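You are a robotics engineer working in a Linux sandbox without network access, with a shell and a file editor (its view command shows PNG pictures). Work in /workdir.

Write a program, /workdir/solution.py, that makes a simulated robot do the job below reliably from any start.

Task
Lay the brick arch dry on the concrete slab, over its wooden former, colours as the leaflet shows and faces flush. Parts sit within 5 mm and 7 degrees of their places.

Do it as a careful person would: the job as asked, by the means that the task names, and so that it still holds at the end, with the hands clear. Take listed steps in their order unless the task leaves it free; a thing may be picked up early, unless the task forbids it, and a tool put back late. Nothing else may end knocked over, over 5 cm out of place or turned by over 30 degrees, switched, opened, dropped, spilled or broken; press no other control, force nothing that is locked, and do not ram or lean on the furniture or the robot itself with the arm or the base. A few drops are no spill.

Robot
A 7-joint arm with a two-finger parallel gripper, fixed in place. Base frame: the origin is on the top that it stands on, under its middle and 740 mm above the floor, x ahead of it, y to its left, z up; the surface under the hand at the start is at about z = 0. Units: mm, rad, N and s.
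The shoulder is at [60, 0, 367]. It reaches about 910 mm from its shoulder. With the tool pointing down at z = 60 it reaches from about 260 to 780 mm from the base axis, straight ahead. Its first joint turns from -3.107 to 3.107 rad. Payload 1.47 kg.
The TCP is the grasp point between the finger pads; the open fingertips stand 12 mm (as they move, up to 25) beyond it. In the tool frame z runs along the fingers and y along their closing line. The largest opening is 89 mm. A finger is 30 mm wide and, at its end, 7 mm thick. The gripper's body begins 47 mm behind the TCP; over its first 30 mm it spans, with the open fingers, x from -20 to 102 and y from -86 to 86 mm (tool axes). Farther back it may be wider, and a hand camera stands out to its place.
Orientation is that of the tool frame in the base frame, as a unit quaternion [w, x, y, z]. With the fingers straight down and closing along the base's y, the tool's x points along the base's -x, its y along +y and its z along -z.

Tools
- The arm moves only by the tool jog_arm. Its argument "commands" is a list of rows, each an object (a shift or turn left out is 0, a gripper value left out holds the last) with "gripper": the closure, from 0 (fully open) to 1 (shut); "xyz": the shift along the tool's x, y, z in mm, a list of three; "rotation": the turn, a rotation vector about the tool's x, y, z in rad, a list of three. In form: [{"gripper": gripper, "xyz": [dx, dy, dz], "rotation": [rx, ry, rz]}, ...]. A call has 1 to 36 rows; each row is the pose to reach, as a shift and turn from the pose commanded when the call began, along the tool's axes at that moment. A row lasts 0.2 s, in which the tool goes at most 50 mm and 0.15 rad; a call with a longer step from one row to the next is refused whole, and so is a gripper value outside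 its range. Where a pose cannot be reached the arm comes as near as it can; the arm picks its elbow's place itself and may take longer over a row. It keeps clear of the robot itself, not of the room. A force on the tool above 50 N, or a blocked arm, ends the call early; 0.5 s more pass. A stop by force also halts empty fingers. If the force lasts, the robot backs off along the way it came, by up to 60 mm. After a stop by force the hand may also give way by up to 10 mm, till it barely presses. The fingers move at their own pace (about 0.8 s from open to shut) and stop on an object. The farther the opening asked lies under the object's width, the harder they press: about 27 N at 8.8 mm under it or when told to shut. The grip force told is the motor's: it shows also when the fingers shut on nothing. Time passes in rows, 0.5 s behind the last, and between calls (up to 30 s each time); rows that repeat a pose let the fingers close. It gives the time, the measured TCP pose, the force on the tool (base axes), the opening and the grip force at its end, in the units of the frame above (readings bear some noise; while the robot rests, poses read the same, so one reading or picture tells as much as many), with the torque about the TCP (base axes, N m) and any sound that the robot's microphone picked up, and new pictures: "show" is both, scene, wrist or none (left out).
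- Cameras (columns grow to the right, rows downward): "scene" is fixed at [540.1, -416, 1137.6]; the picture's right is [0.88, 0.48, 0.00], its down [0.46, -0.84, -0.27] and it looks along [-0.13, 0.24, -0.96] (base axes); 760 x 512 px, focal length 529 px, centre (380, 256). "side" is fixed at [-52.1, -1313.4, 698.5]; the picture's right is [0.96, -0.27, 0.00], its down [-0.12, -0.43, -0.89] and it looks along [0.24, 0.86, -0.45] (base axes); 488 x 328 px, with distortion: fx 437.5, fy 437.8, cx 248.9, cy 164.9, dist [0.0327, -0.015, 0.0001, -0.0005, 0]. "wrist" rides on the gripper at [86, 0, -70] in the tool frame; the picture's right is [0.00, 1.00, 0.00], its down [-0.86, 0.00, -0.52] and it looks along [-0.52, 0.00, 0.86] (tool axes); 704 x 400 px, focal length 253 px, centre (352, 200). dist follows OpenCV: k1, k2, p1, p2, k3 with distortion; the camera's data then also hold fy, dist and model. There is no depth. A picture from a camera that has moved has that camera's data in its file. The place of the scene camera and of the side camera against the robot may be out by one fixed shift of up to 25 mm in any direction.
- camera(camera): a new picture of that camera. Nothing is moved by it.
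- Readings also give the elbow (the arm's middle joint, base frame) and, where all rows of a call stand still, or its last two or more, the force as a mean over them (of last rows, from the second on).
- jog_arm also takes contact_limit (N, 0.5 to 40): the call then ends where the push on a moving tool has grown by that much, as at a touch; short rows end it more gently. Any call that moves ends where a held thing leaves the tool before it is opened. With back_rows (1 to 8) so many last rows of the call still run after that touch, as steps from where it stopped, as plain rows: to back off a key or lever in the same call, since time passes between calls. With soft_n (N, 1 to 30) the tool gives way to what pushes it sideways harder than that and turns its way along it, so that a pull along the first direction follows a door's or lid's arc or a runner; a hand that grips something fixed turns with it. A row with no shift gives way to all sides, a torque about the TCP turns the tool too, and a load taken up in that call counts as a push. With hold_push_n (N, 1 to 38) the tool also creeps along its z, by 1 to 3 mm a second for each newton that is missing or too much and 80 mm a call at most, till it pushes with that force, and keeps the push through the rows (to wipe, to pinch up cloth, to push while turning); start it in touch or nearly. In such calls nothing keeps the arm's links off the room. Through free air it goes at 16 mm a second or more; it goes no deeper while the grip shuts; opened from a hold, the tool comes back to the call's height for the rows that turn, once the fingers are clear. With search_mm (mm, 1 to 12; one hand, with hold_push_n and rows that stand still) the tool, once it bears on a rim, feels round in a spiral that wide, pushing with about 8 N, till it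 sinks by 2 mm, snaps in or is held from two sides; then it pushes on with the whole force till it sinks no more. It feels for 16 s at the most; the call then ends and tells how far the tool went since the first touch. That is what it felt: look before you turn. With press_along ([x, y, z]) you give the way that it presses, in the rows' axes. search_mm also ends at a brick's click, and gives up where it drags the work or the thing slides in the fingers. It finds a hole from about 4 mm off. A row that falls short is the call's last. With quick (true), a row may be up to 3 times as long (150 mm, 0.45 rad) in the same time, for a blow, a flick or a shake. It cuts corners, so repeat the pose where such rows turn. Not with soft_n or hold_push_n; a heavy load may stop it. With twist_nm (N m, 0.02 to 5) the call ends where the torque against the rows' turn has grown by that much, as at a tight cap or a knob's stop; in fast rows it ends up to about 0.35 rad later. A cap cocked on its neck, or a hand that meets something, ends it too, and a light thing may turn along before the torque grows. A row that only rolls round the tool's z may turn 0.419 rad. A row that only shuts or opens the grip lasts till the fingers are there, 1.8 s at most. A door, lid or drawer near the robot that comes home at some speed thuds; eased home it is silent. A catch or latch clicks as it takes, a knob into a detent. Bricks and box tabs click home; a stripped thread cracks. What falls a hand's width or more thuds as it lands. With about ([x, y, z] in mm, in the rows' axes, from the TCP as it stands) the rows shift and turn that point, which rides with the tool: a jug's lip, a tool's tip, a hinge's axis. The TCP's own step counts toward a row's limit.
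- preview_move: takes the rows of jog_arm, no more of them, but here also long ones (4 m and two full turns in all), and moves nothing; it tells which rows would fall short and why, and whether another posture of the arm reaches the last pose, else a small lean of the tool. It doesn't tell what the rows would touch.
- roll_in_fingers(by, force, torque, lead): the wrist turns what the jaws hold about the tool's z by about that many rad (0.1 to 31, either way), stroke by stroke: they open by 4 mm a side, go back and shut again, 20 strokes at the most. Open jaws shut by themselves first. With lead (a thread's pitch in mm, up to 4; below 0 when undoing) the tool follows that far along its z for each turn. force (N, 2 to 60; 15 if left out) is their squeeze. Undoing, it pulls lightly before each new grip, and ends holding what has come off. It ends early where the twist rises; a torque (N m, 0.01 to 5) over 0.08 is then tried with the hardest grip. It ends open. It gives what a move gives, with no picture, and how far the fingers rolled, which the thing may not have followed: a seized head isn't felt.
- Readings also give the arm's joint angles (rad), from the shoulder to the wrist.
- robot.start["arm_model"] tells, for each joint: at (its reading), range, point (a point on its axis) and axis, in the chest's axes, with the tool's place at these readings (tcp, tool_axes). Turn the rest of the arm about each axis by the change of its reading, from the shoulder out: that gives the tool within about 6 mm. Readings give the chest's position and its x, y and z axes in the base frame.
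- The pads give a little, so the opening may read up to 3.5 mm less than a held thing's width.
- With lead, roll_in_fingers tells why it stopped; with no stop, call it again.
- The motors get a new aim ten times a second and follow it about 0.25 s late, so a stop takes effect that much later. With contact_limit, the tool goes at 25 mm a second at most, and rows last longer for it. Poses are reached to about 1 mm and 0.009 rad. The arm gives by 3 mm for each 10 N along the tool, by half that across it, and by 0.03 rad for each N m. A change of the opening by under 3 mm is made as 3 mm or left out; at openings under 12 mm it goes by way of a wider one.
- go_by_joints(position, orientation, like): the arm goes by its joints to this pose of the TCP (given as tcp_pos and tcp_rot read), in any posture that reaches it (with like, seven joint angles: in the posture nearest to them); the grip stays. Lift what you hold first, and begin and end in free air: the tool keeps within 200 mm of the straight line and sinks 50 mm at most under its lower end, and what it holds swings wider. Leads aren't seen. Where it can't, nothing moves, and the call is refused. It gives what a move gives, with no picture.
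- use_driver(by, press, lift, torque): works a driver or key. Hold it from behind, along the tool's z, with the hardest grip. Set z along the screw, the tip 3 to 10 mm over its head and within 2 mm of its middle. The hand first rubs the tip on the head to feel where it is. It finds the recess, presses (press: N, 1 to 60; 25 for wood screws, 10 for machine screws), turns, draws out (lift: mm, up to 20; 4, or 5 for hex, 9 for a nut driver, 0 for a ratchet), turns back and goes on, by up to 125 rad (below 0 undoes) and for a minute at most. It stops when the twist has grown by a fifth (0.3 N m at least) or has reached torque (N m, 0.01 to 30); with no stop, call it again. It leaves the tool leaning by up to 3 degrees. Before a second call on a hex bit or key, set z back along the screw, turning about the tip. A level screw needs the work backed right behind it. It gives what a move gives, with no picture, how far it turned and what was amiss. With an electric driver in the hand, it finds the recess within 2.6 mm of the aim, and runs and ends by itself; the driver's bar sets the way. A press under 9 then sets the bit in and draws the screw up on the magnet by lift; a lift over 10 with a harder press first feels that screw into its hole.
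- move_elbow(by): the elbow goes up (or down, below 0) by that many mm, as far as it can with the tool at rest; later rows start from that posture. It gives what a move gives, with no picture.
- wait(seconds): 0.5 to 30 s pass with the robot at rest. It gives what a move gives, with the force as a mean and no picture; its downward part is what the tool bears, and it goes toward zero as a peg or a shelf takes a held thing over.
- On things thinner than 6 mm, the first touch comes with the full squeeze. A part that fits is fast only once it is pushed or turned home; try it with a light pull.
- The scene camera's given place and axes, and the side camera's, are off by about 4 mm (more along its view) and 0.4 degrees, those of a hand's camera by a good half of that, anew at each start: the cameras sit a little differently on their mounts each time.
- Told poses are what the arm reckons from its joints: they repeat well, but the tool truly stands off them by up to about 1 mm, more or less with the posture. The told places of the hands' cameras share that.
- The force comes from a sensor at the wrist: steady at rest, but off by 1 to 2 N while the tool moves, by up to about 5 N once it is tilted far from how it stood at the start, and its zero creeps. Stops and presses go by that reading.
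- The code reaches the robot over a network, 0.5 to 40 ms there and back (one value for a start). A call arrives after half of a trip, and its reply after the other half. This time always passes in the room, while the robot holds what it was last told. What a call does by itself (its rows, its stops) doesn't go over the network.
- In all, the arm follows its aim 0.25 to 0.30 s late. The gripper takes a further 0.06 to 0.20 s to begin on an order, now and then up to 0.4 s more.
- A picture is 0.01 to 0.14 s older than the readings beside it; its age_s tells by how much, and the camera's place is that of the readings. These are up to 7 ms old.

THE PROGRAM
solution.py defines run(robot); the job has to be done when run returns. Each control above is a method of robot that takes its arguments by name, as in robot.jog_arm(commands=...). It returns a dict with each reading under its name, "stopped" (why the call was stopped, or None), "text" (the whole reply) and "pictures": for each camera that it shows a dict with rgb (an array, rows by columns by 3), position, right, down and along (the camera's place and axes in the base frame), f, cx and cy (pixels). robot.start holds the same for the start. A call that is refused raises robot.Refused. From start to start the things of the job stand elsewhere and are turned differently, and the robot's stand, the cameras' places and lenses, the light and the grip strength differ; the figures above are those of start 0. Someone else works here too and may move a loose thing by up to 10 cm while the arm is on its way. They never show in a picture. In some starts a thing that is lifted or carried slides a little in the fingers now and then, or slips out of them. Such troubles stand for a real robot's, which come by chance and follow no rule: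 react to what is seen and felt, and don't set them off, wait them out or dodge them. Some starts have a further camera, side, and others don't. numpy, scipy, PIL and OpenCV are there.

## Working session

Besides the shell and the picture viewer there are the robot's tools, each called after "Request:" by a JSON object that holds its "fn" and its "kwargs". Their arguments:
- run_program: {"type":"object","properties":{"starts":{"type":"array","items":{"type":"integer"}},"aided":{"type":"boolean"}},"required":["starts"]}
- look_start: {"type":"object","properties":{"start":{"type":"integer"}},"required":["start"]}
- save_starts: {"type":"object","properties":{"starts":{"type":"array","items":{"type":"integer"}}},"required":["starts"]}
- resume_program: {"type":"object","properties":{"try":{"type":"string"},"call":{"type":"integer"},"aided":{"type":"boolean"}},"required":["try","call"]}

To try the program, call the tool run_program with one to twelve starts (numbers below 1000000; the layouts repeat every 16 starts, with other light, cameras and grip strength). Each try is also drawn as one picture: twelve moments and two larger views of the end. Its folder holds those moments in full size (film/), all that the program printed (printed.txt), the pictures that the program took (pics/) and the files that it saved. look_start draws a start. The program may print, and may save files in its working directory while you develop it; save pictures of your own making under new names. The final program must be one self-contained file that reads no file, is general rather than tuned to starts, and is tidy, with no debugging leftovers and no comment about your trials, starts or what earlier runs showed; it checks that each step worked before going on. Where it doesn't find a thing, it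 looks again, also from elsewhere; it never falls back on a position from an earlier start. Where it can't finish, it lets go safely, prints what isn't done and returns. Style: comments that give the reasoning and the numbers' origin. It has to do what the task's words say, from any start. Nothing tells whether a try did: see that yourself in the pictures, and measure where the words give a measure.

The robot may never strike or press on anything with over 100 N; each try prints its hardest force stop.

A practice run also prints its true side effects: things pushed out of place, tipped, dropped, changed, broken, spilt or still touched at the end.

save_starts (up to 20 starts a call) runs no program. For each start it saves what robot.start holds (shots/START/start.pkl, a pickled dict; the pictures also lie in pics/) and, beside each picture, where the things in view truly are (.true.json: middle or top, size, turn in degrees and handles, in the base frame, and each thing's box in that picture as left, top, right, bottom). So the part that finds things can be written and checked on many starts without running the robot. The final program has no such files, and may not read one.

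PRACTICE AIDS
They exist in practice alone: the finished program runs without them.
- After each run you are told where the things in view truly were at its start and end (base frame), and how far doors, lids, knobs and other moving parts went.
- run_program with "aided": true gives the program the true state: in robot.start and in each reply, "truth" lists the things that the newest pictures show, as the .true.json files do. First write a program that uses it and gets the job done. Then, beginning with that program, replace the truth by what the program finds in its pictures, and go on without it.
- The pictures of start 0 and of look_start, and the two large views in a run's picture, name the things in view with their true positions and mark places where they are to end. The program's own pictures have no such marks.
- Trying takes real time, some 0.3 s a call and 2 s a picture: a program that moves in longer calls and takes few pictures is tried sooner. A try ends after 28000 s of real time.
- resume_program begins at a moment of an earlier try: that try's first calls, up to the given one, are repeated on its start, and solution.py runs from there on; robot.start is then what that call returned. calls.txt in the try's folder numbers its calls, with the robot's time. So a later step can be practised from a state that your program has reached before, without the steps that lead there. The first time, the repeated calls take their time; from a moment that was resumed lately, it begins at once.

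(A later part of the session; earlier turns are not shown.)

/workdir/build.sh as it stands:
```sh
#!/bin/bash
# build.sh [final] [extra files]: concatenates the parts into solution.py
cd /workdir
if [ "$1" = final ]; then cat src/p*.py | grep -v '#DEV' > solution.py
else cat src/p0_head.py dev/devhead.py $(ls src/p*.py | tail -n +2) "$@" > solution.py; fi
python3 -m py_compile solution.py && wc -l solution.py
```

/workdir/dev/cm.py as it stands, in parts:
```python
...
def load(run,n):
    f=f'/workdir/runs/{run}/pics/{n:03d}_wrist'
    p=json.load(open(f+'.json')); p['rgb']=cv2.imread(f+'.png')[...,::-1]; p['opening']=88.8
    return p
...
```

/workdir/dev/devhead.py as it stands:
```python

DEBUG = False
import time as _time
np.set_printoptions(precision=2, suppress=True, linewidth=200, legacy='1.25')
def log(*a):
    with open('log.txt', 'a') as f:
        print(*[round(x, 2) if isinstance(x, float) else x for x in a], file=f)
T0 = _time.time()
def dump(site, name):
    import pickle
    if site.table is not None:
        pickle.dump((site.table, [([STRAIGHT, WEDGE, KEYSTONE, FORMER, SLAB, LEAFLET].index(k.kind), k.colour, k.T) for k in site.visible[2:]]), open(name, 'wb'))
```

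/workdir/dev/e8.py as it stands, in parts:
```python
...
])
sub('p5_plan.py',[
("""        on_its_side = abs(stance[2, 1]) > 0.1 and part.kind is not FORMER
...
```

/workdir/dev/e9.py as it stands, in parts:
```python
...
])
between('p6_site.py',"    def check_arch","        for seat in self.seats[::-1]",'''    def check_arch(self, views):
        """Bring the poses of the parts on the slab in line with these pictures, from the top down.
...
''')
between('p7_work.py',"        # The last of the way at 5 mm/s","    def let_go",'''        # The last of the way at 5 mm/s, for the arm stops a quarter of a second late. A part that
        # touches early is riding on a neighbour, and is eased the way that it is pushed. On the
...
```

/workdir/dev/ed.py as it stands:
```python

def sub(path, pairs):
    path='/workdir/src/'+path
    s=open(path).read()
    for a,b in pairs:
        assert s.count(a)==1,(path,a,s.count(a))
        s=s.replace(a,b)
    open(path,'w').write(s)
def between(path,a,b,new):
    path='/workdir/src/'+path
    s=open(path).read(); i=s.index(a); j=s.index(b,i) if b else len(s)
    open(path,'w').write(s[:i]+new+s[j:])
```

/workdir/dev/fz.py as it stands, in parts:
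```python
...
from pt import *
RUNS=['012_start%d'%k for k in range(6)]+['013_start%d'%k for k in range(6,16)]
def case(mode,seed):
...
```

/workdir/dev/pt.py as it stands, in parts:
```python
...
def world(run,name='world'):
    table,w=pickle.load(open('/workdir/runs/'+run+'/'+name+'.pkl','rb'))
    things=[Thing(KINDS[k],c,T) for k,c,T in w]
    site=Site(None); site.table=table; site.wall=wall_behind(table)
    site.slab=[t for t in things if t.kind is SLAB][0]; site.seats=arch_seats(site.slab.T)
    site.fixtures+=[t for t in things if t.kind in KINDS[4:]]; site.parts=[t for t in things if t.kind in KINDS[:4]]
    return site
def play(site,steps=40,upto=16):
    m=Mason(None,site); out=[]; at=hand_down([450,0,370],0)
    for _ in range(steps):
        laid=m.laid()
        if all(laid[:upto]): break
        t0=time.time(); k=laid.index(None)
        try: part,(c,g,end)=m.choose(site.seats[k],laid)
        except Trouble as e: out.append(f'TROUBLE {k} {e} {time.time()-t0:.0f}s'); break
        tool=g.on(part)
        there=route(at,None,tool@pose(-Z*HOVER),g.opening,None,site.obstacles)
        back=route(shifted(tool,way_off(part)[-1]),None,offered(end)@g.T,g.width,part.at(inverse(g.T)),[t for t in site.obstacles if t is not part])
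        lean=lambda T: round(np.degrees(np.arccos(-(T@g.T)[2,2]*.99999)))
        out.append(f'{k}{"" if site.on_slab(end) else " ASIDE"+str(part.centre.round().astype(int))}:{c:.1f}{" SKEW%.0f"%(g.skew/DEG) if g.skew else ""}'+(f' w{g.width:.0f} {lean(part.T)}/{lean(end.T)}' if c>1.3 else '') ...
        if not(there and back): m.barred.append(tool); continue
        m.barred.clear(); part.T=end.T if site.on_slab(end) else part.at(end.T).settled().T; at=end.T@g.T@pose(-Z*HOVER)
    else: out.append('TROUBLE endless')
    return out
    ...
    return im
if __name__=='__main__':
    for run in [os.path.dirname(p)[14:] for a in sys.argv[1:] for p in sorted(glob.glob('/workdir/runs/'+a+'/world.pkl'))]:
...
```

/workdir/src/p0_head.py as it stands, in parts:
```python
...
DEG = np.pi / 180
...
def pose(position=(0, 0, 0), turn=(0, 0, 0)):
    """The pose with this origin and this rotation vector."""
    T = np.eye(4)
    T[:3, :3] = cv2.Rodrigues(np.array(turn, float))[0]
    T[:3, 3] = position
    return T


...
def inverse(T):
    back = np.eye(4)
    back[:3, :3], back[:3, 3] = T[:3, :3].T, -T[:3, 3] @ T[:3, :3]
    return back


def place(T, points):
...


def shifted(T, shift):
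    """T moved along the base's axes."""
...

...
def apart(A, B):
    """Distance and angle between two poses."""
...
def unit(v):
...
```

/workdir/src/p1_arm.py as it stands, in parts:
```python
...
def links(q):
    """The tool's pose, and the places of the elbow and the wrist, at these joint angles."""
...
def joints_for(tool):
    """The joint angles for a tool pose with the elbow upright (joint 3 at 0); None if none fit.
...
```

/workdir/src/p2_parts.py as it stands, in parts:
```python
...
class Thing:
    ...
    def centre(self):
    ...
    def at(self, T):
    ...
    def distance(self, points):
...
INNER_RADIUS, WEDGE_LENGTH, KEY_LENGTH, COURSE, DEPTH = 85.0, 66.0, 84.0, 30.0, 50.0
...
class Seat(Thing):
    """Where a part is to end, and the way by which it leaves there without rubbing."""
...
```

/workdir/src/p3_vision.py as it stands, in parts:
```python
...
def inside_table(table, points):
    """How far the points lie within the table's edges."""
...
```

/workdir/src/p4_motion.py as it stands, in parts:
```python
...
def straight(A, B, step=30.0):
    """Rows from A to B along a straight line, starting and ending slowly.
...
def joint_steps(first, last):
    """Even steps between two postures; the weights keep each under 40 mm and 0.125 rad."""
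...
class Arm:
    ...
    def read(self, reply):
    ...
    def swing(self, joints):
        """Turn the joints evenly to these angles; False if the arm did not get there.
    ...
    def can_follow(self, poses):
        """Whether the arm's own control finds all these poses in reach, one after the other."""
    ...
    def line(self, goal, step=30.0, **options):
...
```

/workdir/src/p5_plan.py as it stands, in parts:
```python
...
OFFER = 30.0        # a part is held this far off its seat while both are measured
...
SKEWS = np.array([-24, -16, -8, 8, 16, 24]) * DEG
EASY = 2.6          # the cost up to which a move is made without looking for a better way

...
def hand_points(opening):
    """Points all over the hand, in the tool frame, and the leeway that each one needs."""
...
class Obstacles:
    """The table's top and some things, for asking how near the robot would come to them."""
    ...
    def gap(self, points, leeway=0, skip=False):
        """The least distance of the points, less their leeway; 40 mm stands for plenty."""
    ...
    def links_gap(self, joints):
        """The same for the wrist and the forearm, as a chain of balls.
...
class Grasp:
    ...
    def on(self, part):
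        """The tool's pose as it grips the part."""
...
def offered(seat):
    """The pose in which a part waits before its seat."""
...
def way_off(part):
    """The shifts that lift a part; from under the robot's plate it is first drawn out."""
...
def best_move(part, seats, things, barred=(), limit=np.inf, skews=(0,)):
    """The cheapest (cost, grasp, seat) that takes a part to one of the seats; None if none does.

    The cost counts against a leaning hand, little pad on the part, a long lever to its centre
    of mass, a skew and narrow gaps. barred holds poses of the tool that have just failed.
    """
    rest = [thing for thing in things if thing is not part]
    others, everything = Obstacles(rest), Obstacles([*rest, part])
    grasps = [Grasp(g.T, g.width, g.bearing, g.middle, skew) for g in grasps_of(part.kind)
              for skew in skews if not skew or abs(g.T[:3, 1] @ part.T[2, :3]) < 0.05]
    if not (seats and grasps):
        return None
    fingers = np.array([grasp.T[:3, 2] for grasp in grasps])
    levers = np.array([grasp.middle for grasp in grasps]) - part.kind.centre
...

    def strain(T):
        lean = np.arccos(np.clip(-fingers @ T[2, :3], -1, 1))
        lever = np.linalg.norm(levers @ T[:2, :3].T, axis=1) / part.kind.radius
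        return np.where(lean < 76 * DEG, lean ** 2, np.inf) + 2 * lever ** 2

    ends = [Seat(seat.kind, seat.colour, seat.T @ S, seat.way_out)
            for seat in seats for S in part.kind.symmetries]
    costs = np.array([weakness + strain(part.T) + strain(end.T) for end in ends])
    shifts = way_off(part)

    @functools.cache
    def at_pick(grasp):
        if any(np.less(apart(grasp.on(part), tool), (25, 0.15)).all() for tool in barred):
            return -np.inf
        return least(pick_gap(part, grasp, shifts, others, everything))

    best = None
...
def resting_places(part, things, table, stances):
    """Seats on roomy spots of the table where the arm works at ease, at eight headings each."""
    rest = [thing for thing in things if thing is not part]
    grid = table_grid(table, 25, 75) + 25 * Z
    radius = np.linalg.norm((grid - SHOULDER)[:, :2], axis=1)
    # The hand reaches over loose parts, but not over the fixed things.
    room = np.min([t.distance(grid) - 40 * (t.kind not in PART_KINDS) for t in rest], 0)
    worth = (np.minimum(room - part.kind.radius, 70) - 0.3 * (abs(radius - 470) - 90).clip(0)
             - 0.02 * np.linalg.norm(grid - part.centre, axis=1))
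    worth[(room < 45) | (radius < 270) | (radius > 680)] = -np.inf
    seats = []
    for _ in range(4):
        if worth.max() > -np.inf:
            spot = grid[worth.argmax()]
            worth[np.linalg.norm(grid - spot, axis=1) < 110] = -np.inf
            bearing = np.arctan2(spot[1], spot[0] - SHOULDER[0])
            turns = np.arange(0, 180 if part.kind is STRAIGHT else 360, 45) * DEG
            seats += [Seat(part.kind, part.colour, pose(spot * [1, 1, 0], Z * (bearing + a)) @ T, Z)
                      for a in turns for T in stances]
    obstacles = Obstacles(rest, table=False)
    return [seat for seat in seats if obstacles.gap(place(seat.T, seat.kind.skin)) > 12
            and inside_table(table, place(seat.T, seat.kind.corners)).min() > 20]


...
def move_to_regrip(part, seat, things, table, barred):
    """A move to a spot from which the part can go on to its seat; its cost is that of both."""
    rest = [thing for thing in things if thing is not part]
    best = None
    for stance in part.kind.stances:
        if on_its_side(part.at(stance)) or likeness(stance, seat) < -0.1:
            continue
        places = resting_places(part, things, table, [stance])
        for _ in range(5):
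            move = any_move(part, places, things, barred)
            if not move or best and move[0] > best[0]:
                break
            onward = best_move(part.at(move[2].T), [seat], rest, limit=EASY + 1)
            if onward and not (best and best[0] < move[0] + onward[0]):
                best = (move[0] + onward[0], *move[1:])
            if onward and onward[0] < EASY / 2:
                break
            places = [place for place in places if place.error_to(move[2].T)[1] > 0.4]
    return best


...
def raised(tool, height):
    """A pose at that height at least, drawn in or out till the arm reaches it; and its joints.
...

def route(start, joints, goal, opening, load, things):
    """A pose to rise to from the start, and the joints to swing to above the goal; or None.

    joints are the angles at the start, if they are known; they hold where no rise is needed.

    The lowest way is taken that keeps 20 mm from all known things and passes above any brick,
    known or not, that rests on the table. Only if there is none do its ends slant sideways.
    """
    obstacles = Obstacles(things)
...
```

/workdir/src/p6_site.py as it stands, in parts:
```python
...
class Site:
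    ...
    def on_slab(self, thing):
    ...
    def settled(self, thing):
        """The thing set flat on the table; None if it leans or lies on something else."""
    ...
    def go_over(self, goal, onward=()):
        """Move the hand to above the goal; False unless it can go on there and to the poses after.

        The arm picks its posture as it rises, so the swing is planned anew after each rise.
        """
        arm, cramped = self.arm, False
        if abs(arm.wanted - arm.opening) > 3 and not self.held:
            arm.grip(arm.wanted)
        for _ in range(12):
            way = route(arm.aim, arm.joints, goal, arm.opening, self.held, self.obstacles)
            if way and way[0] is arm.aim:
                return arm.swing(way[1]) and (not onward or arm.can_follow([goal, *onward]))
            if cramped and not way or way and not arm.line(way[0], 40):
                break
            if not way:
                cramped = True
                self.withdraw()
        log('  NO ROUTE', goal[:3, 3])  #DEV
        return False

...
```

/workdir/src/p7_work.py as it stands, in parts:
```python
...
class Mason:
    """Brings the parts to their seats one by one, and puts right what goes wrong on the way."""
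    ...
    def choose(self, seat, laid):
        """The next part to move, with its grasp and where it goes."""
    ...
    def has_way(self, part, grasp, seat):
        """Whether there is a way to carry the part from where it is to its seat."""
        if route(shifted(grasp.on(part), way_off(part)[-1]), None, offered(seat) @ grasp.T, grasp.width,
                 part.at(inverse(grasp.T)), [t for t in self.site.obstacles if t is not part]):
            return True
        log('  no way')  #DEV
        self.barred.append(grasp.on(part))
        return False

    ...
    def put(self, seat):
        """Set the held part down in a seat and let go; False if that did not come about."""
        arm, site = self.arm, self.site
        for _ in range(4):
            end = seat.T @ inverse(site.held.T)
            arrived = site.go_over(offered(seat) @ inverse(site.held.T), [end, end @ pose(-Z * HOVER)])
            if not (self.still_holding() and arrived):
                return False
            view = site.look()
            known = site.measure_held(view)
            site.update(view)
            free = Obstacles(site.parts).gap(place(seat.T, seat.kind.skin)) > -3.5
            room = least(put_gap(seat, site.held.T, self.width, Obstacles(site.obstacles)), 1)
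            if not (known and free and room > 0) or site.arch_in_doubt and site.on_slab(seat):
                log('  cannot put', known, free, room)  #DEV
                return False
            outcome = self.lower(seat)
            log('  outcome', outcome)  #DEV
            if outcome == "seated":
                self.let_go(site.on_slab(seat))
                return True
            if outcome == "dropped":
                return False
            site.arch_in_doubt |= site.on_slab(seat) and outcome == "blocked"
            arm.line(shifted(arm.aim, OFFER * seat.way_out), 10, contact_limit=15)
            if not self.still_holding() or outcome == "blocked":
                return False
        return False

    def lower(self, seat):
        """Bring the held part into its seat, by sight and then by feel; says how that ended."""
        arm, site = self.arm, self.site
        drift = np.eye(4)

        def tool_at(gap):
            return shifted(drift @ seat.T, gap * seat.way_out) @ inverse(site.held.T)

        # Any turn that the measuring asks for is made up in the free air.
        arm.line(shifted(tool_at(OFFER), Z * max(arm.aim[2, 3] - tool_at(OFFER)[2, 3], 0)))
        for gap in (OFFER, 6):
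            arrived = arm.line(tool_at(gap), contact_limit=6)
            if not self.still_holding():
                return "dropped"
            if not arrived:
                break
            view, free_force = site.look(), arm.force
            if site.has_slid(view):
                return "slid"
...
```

```bash
cd /workdir; for r in 306 309; do echo == $r; tac runs/016_start$r/log.txt | awk '{print} /^MOVE/{exit}' | tac | awk '/INJECT/{f=1} f' | cut -c1-170 | head -14; grep -n "sound\|thud" runs/016_start$r/calls.txt | head -3; done; grep -E "^MOVE|INJECT|ARCH|found" runs/016_start306/log.txt | cut -c1-110 | tail -12; head -3 runs/016_start306/calls.txt; ls runs/016_start306/film runs/016_start306/pics | head -24 | tr '\n' ' '
```

```text
== 306
  INJECT swing [304.1   29.7  174.84]
    jog 460.6 1 [305.2  31.  189.9] err [ 0.46  0.79 -0.26] 2.61 F [-0.2  0.2 -0.2] w 64.4 elb 4 
    jog 461.8 1 [305.2  31.1 189.9] err [ 0.23  0.5  -0.13] 1.3 F [-0.3  0.2 -0.2] w 35.6 elb 4 
  DROPPED [304.9   30.8  174.44]
    jog 465.0 5 [305.   30.4 250.3] err [-0.09 -0.45  0.34] 0.65 F [-0.3  0.3 -0.2] w 35.6 elb 7 
    jog 466.4 1 [305.   30.4 250.2] err [-0.04 -0.23  0.07] 0.33 F [-0.2  0.2 -0.1] w 88.8 elb 7 
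    jog swing 469.6 [326.1 236.  334.6] err [-0.29 -0.01 -0.2 ] 2.72 jerr 0.01 w 88.8 
    jog swing 471.2 [449.1 256.6 335.2] err [ 0.65 -0.41 -0.13] 3.45 jerr 0.04 w 88.8 
    jog swing 472.9 [322.2 204.1 389.4] err [-0.78 -0.41  0.12] 3.98 jerr 0.04 w 88.8 
    jog swing 474.4 [256.6 159.3 334.4] err [ 0.07  0.04 -0.04] 5.6 jerr 0.05 w 88.8 
    jog swing 476.0 [333.6 171.2 379.8] err [0.11 0.24 0.55] 2.9 jerr 0.03 w 88.8 
    jog swing 478.3 [478.9 158.9 335.2] err [ 0.25  0.06 -0.14] 2.54 jerr 0.05 w 88.8 
    jog swing 480.2 [448.7  61.3 335.7] err [0.46 0.54 0.37] 4.13 jerr 0.18 w 88.8 
    jog swing 482.1 [326.7  82.8 334.3] err [ 0.45  0.65 -0.51] 1.31 jerr 0.02 w 88.8 
== 309
  INJECT swing [451.81 -87.64 226.03]
    jog 112.7 1 [450.3 -88.4 280. ] err [-0.02  0.47  0.14] 0.77 F [0.  0.1 0.5] w 58.3 elb 1 
    jog 113.8 1 [450.3 -88.4 280. ] err [-0.01  0.24  0.07] 0.38 F [0.1 0.1 0.5] w 29.4 elb 1 
  DROPPED [451.71 -87.04 226.33]
    jog 117.0 5 [450.2 -88.8 340. ] err [-0.11 -0.28  0.03] 0.19 F [-0.1  0.1  0.4] w 29.4 elb 1 
    jog 118.6 1 [450.2 -88.8 339.8] err [-0.05 -0.14 -0.18] 0.1 F [-0.1  0.3  0.7] w 88.7 elb 1 
    jog swing 120.0 [433.  -28.4 334.6] err [-0.47 -0.25  0.07] 6.35 jerr 0.01 w 88.7 
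    jog swing 121.6 [534.6 -99.7 334.9] err [-0.   -0.14 -0.15] 4.98 jerr 0.06 w 88.7 
    jog swing 122.8 [ 486.5 -190.8  334.6] err [-0.08 -0.46 -0.46] 3.49 jerr 0.02 w 88.7 
    jog swing 124.0 [ 395.8 -238.1  335.2] err [0.04 0.14 0.14] 0.98 jerr 0.16 w 88.7 
    jog swing 125.8 [ 431.2 -192.3  334.6] err [ 0.07 -0.26  0.07] 5.83 jerr 0.01 w 88.7 
    jog 127.6 6 [ 323.9 -137.   334.2] err [-0.57 -0.15 -0.31] 4.57 F [ 0.3 -0.1  0.3] w 88.7 elb 1 
  ARCH [[99], [131.8, 38.2], [159.8, 7.6], [207.3, 23.9], [236.3, 23.9], [153.3, 38.2], [178.0, 7.6], [172.1, 30.3], [172.5, 8.0], [329.7, 33.3], [333.3, 40.3], [251.3, 4
found 15 missing wooden former
MOVE 5 red straight brick [ 409.84 -100.89   15.21] -> [305.06 279.33  96.2 ] cost 0.64 w 50.0 lean 0 0 real 8
MOVE 6 red straight brick [ 381.21 -366.3    24.61] -> [  81. -416.   15.] cost 2.77 w 68.0 lean 30 60 real 80
MOVE 6 red straight brick [  81.04 -415.57   15.01] -> [304.74  38.73  96.46] cost 0.64 w 50.0 lean 0 0 real 8
  INJECT swing [304.1   29.7  174.84]
  ARCH [[1.3, 0.3], [0.6, 1.3], [0.9, 1.0], [0.4, 1.7], [1.7, 1.1], [0.4, 0.5], [60.1, 1.0], [174.3, 20.4], [2
found 15 missing red straight brick
found 15 missing red straight brick
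found 15 missing red straight brick
found 15 missing red straight brick
found 15 missing red straight brick
found 15 missing red straight brick
found 15 missing red straight brick
1 1.2 s jog_arm
2 2.1 s go_by_joints
3 4.0 s go_by_joints
runs/016_start306/film: 00_0s.png 01_24s.png 02_56s.png 03_102s.png 04_130s.png 05_163s.png 06_218s.png 07_270s.png 08_336s.png 09_424s.png 10_555s.png 11_654s.png  runs/016_start306/pics: 000_scene.json 000_scene.png 000_side.json 000_side.png 000_wrist.json 000_wrist.png 007_wrist.json 007_wrist.png 011_wrist.json 
```

View /workdir/runs/016_start309/film.png

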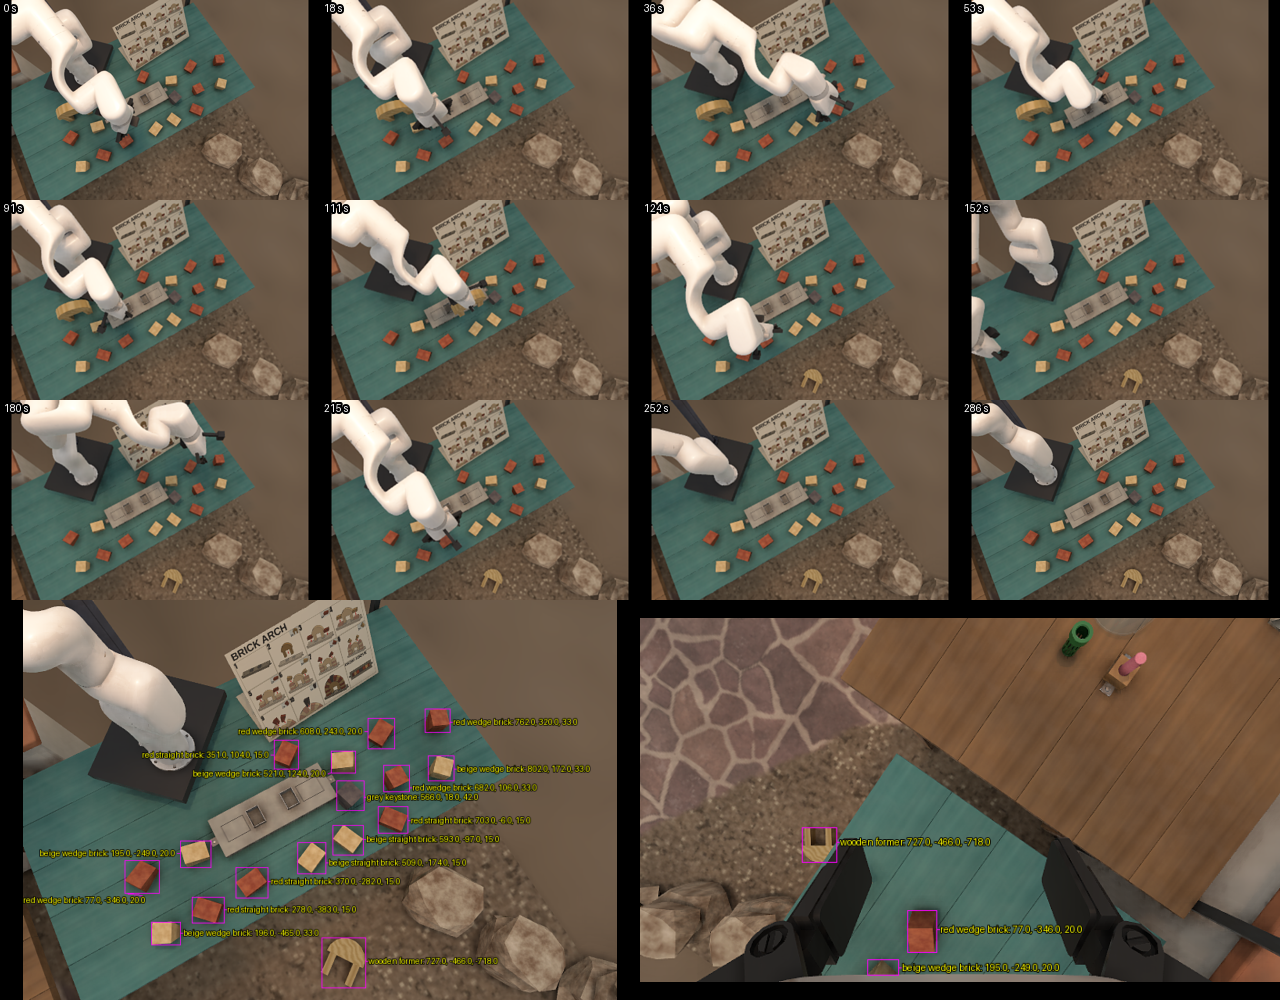

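```bash
cd /workdir; ./build.sh; cd dev; cat > rt.py <<'E'
# rt.py k n: carry routes of all layouts: margin to the table's edge, height above what lies below, share over the slab
from pt import *
RUNS=['012_start%d'%k for k in range(6)]+['013_start%d'%k for k in range(6,16)]
def moves(run):
    f=f'/workdir/v/moves_{run}.pkl'; site=world(run); m=Mason(None,site)
    plan=pickle.load(open(f,'rb')) if os.path.exists(f) else []; fresh=not plan
    for n in range(40):
        laid=m.laid()
        if all(laid): break
        if fresh:
            part,(c,g,end)=m.choose(site.seats[laid.index(None)],laid); plan.append((site.parts.index(part),g,end.T,end.way_out))
        k,g,T,w=plan[n]; part=site.parts[k]; end=Seat(part.kind,part.colour,T,w)
        yield site,part,g,end
        part.T=end.T if site.on_slab(end) else part.at(end.T).settled().T
    pickle.dump(plan,open(f,'wb'))
def carry(site,part,g,end):
    start=shifted(g.on(part),way_off(part)[-1]); goal=offered(end)@g.T; load=part.at(inverse(g.T))
    r=route(start,None,goal,g.width,load,[t for t in site.obstacles if t is not part])
    if not r: return None
    up,last=r; mid=[links(q)[0] for q in joint_steps(joints_for(up),last)]
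    return [start,*straight(start,up),*mid,*straight(mid[-1],goal)],load
if __name__=='__main__':
    for run in RUNS[int(sys.argv[1])::int(sys.argv[2])]:
        out=[]; t0=time.time()
        for site,part,g,end in moves(run):
            c=carry(site,part,g,end)
            if not c: out.append('NONE'); continue
            P=np.array([place(T@c[1].T,part.kind.centre) for T in c[0]]); m=inside_table(site.table,P)
            over=np.array([site.slab.distance(p*[1,1,0])<25 for p in P]); seg=np.r_[0,np.linalg.norm(np.diff(P,axis=0),axis=1)]
            out.append(f'{m.min():.0f}{"*" if m.min()<min(m[0],90)-10 else ""}/{P[:,2].max()-end.centre[2]:.0f}/{seg[over].sum():.0f}')
        print(run[9:],' '.join(out),round(time.time()-t0),flush=True)
E
(python3 rt.py 0 2 & python3 rt.py 1 2; wait)
```

```text
2074 solution.py
1 197/82/267 95/137/190 120/167/229 59*/159/160 98/168/260 47/119/134 138/138/214 149/123/234 132/111/228 223/48/135 230/88/159 111/79/114 56*/61/139 241/109/326 239/115/283 252/120/298 19
0 210/83/311 142/151/200 60*/178/159 88/113/180 94/143/136 133/138/249 76/115/120 121/98/207 138/92/137 154/98/237 147/88/143 247/106/220 110/29/97 254/101/174 148/98/335 203/150/351 20
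2 179/103/290 69/198/276 110/196/230 68/169/253 108/171/237 131/138/257 71/119/154 253/48/121 152/60/129 243/58/132 185/74/150 165/60/119 148/128/0 120/97/221 253/99/228 133/190/285 116/147/245 20
3 142/103/233 134/197/324 48/148/156 59/169/255 110/313/245 124/146/264 74*/133/0 123/113/196 124/116/238 192/126/458 112/99/206 197/106/371 55*/61/153 93/101/121 251/47/101 251/100/193 -71*/111/0 86/89/180 26
4 -104*/105/0 233/170/335 41*/197/292 101/144/164 58/113/174 148/290/418 111/140/251 128/134/159 136/116/242 212/117/451 130/99/218 204/104/398 44*/61/148 150/79/136 254/112/274 248/100/174 -61*/115/0 137/117/235 22
5 241/107/313 84/197/294 137/227/402 74/114/167 79/145/137 63/93/167 99/110/120 138/111/245 90/79/150 251/56/131 162/68/97 253/82/191 -81*/117/0 124/29/98 158/94/245 -99*/134/0 113/100/120 175/154/600 22
6 191/84/268 111/196/298 69*/155/158 135/198/315 67/150/159 139/109/180 106/121/182 245/54/123 222/54/130 133/100/209 148/94/196 65*/76/138 94/82/111 95/124/220 193/156/331 151/152/281 16
7 288/125/174 100/224/279 134/79/219 72/197/296 100/148/220 116/169/272 -167*/106/0 70*/213/240 246/87/156 226/162/470 135/111/245 168/58/115 208/62/134 132/46/134 196/95/415 115/99/209 147/98/248 56/150/213 100/117/269 25
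9 218/79/290 84/137/213 117/175/194 177/120/171 116/116/144 121/139/233 133/80/147 136/111/236 143/97/171 156/99/235 100/144/173 41/61/136 21*/120/103 227/111/256 253/106/325 233/110/293 14
8 100/348/28 149/79/211 91/197/294 86/181/234 137/168/302 -174*/127/0 76/133/195 252/80/137 104/137/215 206/56/127 100/52/118 120/98/208 139/128/237 103/91/222 165/70/124 252/69/135 -119*/141/0 143/108/228 232/130/298 31
11 139/79/194 74/136/203 44/234/257 159/108/171 62/134/190 135/140/269 116/126/201 130/113/237 148/127/229 93/98/194 159/128/267 39/60/134 236/136/387 254/109/277 195/170/329 52*/300/197 60*/99/164 21
10 175/101/336 251/173/227 132/167/160 76/169/261 86/148/137 59/89/156 149/108/120 129/111/237 131/114/326 137/98/221 148/75/174 54*/61/145 19*/39/90 227/114/285 149/128/0 251/134/350 172/183/312 17
12 195/85/273 -12*/170/154 88/173/229 70/117/150 118/120/186 72/127/176 60*/150/226 196/59/108 60*/140/244 227/47/133 197/68/124 73*/96/104 102/222/178 253/73/202 223/100/315 134/113/237 172/99/289 15
13 87/424/0 175/77/263 142/83/142 86/196/281 71/288/238 103/138/196 201/161/358 86/158/0 89/109/170 87/80/188 174/53/128 213/67/157 248/67/132 182/90/370 69*/60/145 255/88/294 219/121/282 152/169/301 21
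15 82/86/146 68/167/230 85/170/160 120/169/282 87/149/133 127/89/146 146/109/120 238/55/124 190/51/147 127/98/213 132/125/344 183/62/328 30/29/98 83/117/170 -56*/113/0 156/104/249 188/175/309 19
14 138/78/201 25*/196/286 62/203/249 63/168/247 59*/107/0 80/143/196 79/82/140 100/233/233 100/92/144 169/54/121 247/51/125 103/98/203 129/121/228 51/60/144 73/100/145 248/98/187 225/134/340 158/186/331 24
```

```bash
cd /workdir/dev; cat > e10.py <<'E'
from ed import *
between('p5_plan.py',"def route(",None,'''def over_table(tool, load, table):
    """The pose, shifted so that the load is 100 mm within the table's edges, should it fall."""
    centre = place(tool, load.centre)
    for corner, outward in zip(table, unit(table - np.roll(table, 1, 0))):
        tool = shifted(tool, -outward * max((centre - corner) @ outward + 100, 0))
    return tool


def route(start, joints, goal, opening, load, things, table):
    """A pose to rise to from the start, and postures to swing through to near the goal; or None.

    joints are the angles at the start, if they are known; they hold where no rise is needed.

    The way keeps 20 mm from all known things and passes above any brick, known or not, that rests
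    on the table. Each stop on it begins at its lowest and is raised till the swings are clear.
    """
    obstacles = Obstacles(things)
    carried = np.zeros((0, 3)) if load is None else place(load.T, load.kind.skin)
    points, leeway = hand_points(2 * round(opening / 2))
    points, leeway = np.vstack([points, carried]), np.r_[leeway, np.zeros(len(carried))]

    def is_clear(angles, slack=0):
        outline = place(links(angles)[0], points)
        return (outline[:, 2].min() > KEY_LENGTH + 10 - slack
                and obstacles.gap(outline, leeway) > 20 - slack
                and obstacles.links_gap(angles) > -2 * slack)

    def stops_above(foot, asides):
        """Ever higher clear poses, with their joints; an end must be reached in a straight line."""
        is_end = foot is start or foot is goal
        for height in np.arange(max(foot[2, 3], 100), max(foot[2, 3] + 1, 500), 25):
            for aside in asides:
                up, angles = raised(shifted(foot, aside), height)
                if foot is start and joints is not None and apart(up, start)[0] < 5:
                    if is_clear(joints, slack=5):   # the arm never stands quite as was planned
                        yield start, joints
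                        break
                elif angles is not None and is_clear(angles) and (not is_end or all(
                        obstacles.gap(place(T, points), leeway) > 1
                        for T in straight(foot, up, 20) if apart(foot, T)[0] > 15)):
                    yield up, angles
                    break

    def lowest_way(start_asides, goal_asides):
        ladders = [stops_above(start, start_asides), stops_above(goal, goal_asides)]
        stops = [next(ladder, None) for ladder in ladders]
        if load and all(stops):     # a swing of 0.7 rad bulges by 30 to 40 mm
            hops = int(abs(stops[1][1] - stops[0][1])[:6].max() / 0.7) + 1
            for angles in np.linspace(stops[0][1], stops[1][1], hops + 1)[1:-1]:
                foot = over_table(links(angles)[0], load, table)
                ladders.insert(-1, stops_above(shifted(foot, -Z * foot[2, 3]), [0 * Z]))
                stops.insert(-1, next(ladders[-2], None))
        k = 0
        while all(stops) and k < len(stops) - 1:
            slack = 5 * (stops[k][0] is start)
            if all(is_clear(angles, slack) for angles in joint_steps(stops[k][1], stops[k + 1][1])):
                k += 1
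            else:
                lower = min(k, k + 1, key=lambda i: stops[i][0][2, 3])
                stops[lower], k = next(ladders[lower], None), max(lower - 1, 0)
        return (stops[0][0], [angles for _, angles in stops[1:]]) if all(stops) else None

    # A load may end beside its goal, to keep low; else the ends slant only where they have to.
    ring = sorted((pose(turn=Z * angle)[:3, 0] for angle in np.arange(0, 360, 60) * DEG),
                  key=lambda way: way @ (goal - start)[:3, 3])
    asides = [0 * Z] + [far * way for far in (50, 110) for way in ring]
    return lowest_way(asides[:1], asides[:7 if load else 1]) or lowest_way(asides, asides)
''')
sub('p5_plan.py',[
("""    of mass, a skew and narrow gaps. barred holds poses of the tool that have just failed.
""","""    of mass, a skew, a long way and narrow gaps. barred holds tool poses that have just failed.
"""),
("""    costs = np.array([weakness + strain(part.T) + strain(end.T) for end in ends])
""","""    costs = np.array([strain(end.T) + np.linalg.norm(end.centre - part.centre) / 1500
                      for end in ends]) + weakness + strain(part.T)
"""),
("EASY = 2.6 ","EASY = 2.9 "),
("""    worth = (np.minimum(room - part.kind.radius, 70) - 0.3 * (abs(radius - 470) - 90).clip(0)
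             - 0.02 * np.linalg.norm(grid - part.centre, axis=1))
""","""    worth = (np.minimum(room - part.kind.radius, 70) - 0.3 * (abs(radius - 470) - 90).clip(0)
             - 0.06 * np.linalg.norm(grid - part.centre, axis=1)
             - 0.3 * (130 - inside_table(table, grid)).clip(0))
"""),
])
sub('p6_site.py',[
("""            way = route(arm.aim, arm.joints, goal, arm.opening, self.held, self.obstacles)
            if way and way[0] is arm.aim:
                return arm.swing(way[1]) and (not onward or arm.can_follow([goal, *onward]))
""","""            way = route(arm.aim, arm.joints, goal, arm.opening, self.held, self.obstacles,
                        self.table)
            if way and way[0] is arm.aim:
                return (all(arm.swing(joints) for joints in way[1])
                        and (not onward or arm.can_follow([goal, *onward])))
"""),
])
sub('p7_work.py',[
("""part.at(inverse(grasp.T)), [t for t in self.site.obstacles if t is not part]):""",
 """part.at(inverse(grasp.T)), [t for t in self.site.obstacles if t is not part], self.site.table):"""),
("""            outcome = self.lower(seat)
""","""            if np.greater(apart(end, seat.T @ inverse(site.held.T)), (10, 8 * DEG)).any():
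                continue        # it has slid so far that the way down is another
            outcome = self.lower(seat)
"""),
("""        # Any turn that the measuring asks for is made up in the free air.
        arm.line(shifted(tool_at(OFFER), Z * max(arm.aim[2, 3] - tool_at(OFFER)[2, 3], 0)))
""",""),
("""        for _ in range(4):
            end = seat.T""","""        for _ in range(5):
            end = seat.T"""),
])
import re
s=open('pt.py').read().replace("g.opening,None,site.obstacles)","g.opening,None,site.obstacles,site.table)").replace("if t is not part])\n        lean","if t is not part],site.table)\n        lean"); open('pt.py','w').write(s)
s=open('rt.py').read().replace("if t is not part])","if t is not part],site.table)").replace("up,last=r; mid=[links(q)[0] for q in joint_steps(joints_for(up),last)]","up,qs=r; qs=[joints_for(up),*qs]; mid=[links(q)[0] for a,b in zip(qs,qs[1:]) for q in joint_steps(a,b)]; carry.n=len(qs)-1; carry.end=mid[-1][2,3]-goal[2,3]")
s=s.replace("{P[:,2].max()-end.centre[2]:.0f}/{seg[over].sum():.0f}","{P[:,2].max()-end.centre[2]:.0f}/{carry.end:.0f}/{carry.n}")
open('rt.py','w').write(s)
E
python3 e10.py; cd ..; ./build.sh; rm v/moves_*; cd dev; (python3 rt.py 0 2 & python3 rt.py 1 2; wait)
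```

```text
2106 solution.py
1 186/80/50/3 138/150/118/1 120/97/68/1 99/54/25/1 80/68/25/1 95/31/0/1 47/29/0/1 227/26/0/1 252/26/0/1 189/57/25/2 223/55/25/2 80/29/0/2 161/79/50/2 234/84/50/2 233/86/50/2 251/105/75/2 17
0 126/87/50/3 76/95/66/1 133/146/117/2 88/54/25/1 94/68/25/2 142/29/0/2 76/31/0/2 125/101/75/2 137/76/50/3 150/80/50/3 142/82/50/2 246/79/50/2 104/29/0/2 254/76/50/1 148/101/75/2 179/83/50/1 18
2 176/100/50/3 133/98/68/1 68/100/68/2 108/54/25/1 68/68/25/2 109/138/100/2 71/39/-0/1 253/26/0/1 156/83/-0/2 240/55/25/2 195/113/25/2 120/55/25/3 173/121/84/1 154/60/25/3 133/80/50/3 210/101/75/3 96/105/75/3 20
3 152/100/50/2 48/98/69/2 134/150/119/1 134/54/25/1 59/54/25/1 119/154/125/2 107/123/68/2 124/29/0/1 251/26/0/1 199/26/0/1 250/58/25/2 160/55/25/2 135/79/50/2 60/29/0/1 251/51/25/1 251/101/75/1 55/115/85/1 208/105/75/2 25
4 69/100/68/2 203/128/75/2 101/97/68/1 111/128/94/1 58/54/25/1 153/179/150/1 89/139/100/1 159/35/0/2 156/111/75/2 196/108/75/2 135/93/50/3 145/87/50/3 174/83/50/2 60/29/0/2 248/84/50/2 254/104/75/2 160/116/86/1 226/105/75/2 21
5 153/114/50/3 258/99/68/1 99/100/68/1 74/69/25/1 79/106/75/1 63/38/0/2 91/29/0/1 175/111/75/2 90/31/-0/3 258/57/25/2 152/30/0/2 249/81/25/2 120/122/92/1 133/29/0/2 154/88/50/2 111/100/67/1 116/26/0/2 159/55/25/1 22
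6 181/80/50/3 139/121/93/1 106/101/68/1 68/68/25/1 135/68/25/1 193/29/0/2 132/30/0/1 250/26/0/1 220/26/0/1 139/92/50/3 180/88/25/3 105/80/50/2 88/29/0/2 91/90/50/3 193/111/75/2 151/105/75/3 13
8 175/339/84/2 149/80/50/3 104/97/68/2 86/99/68/2 125/168/125/2 18*/152/87/5 76/68/25/2 252/29/0/1 105/30/0/1 206/26/0/1 170/26/0/2 184/55/25/3 214/55/25/2 165/57/25/1 103/54/25/2 252/76/50/1 145/119/88/2 143/102/75/3 227/105/75/2 30
7 288/104/64/2 96/119/64/2 134/80/50/3 246/97/68/1 96/128/93/2 116/119/75/1 154/116/86/2 86/70/25/3 64*/138/100/2 346/117/87/1 346/117/87/1 346/117/87/1 346/117/87/1 346/117/87/1 346/117/87/1 346/117/87/1 346/117/87/1 346/117/87/1 346/117/87/1 346/117/87/1 346/117/87/1 346/117/87/1 346/117/87/1 346/117/87/1 346/117/87/1 346/117/87/1 346/117/87/1 346/117/87/1 346/117/87/1 346/117/87/1 346/117/87/1 346/117/87/1 346/117/87/1 346/117/87/1 346/117/87/1 346/117/87/1 346/117/87/1 346/117/87/1 346/117/87/1 346/117/87/1 51
10 111/94/50/2 251/99/67/1 149/147/117/1 86/54/25/1 76/54/25/1 59/29/0/2 135/31/0/1 251/26/0/1 203/26/0/1 129/92/50/3 172/90/25/2 63/79/50/2 77*/29/0/2 240/89/50/2 149/118/88/1 195/112/75/2 118/55/25/3 17
9 179/81/50/3 117/97/68/1 121/99/68/1 177/55/25/1 116/55/25/1 84/29/0/2 133/29/0/1 165/26/0/1 219/26/0/1 177/58/25/3 216/55/25/2 40/54/25/2 81/29/0/3 254/101/75/1 186/103/75/3 220/105/75/2 13
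12 185/81/50/3 72/100/68/1 88/99/70/1 70/70/25/2 118/54/25/1 125/30/0/2 66/40/0/2 196/26/0/1 134/35/-0/2 192/55/25/2 195/56/25/2 72/29/0/1 227/119/87/2 253/63/25/2 212/90/50/2 134/83/50/2 176/105/75/2 12
11 139/80/50/3 116/121/93/1 47/105/68/3 159/54/25/1 62/55/25/2 74/29/0/2 158/29/0/1 180/26/0/1 228/26/0/1 219/55/25/3 186/55/25/2 254/80/50/1 39/54/25/2 254/101/75/2 195/104/75/3 286/117/85/2 219/105/75/2 19
14 138/80/50/2 79/96/67/1 62/103/67/2 63/79/50/1 141/98/68/2 176/54/25/1 75*/129/100/3 112/221/64/3 144/29/0/2 169/26/0/1 247/26/0/1 147/55/25/3 223/55/25/3 77/79/50/2 52/63/25/2 248/83/50/2 218/105/75/2 157/105/75/3 23
13 94/414/84/2 175/80/50/1 86/151/117/2 87/196/168/3 71/55/25/1 103/54/25/1 228/159/100/2 89/118/88/2 89/29/0/1 159/26/0/1 174/26/0/1 178/55/25/2 248/56/25/3 206/79/25/2 74*/55/25/2 199/92/50/2 255/103/75/1 138/105/75/3 19
15 83/81/50/2 68/97/68/1 146/147/117/1 106/169/125/2 92/104/75/2 127/29/0/2 85/29/0/1 241/26/0/1 207/26/0/1 120/92/50/3 162/113/50/3 40/54/25/2 119/29/0/2 87/86/50/3 160/97/67/1 125/101/75/2 155/55/25/2 17
```

```bash
cd /workdir; ls; wc -l src/*; cat build.sh
```

```text
__pycache__
build.sh
dev
pics
runs
shots
solution.py
src
start0
truth.py
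v
   113 src/p0_head.py
    67 src/p1_arm.py
   206 src/p2_parts.py
   509 src/p3_vision.py
   120 src/p4_motion.py
   381 src/p5_plan.py
   372 src/p6_site.py
   326 src/p7_work.py
  2094 total
#!/bin/bash
# build.sh [final] [extra files]: concatenates the parts into solution.py
cd /workdir
if [ "$1" = final ]; then cat src/p*.py | grep -v '#DEV' > solution.py
else cat src/p0_head.py dev/devhead.py $(ls src/p*.py | tail -n +2) "$@" > solution.py; fi
python3 -m py_compile solution.py && wc -l solution.py
```

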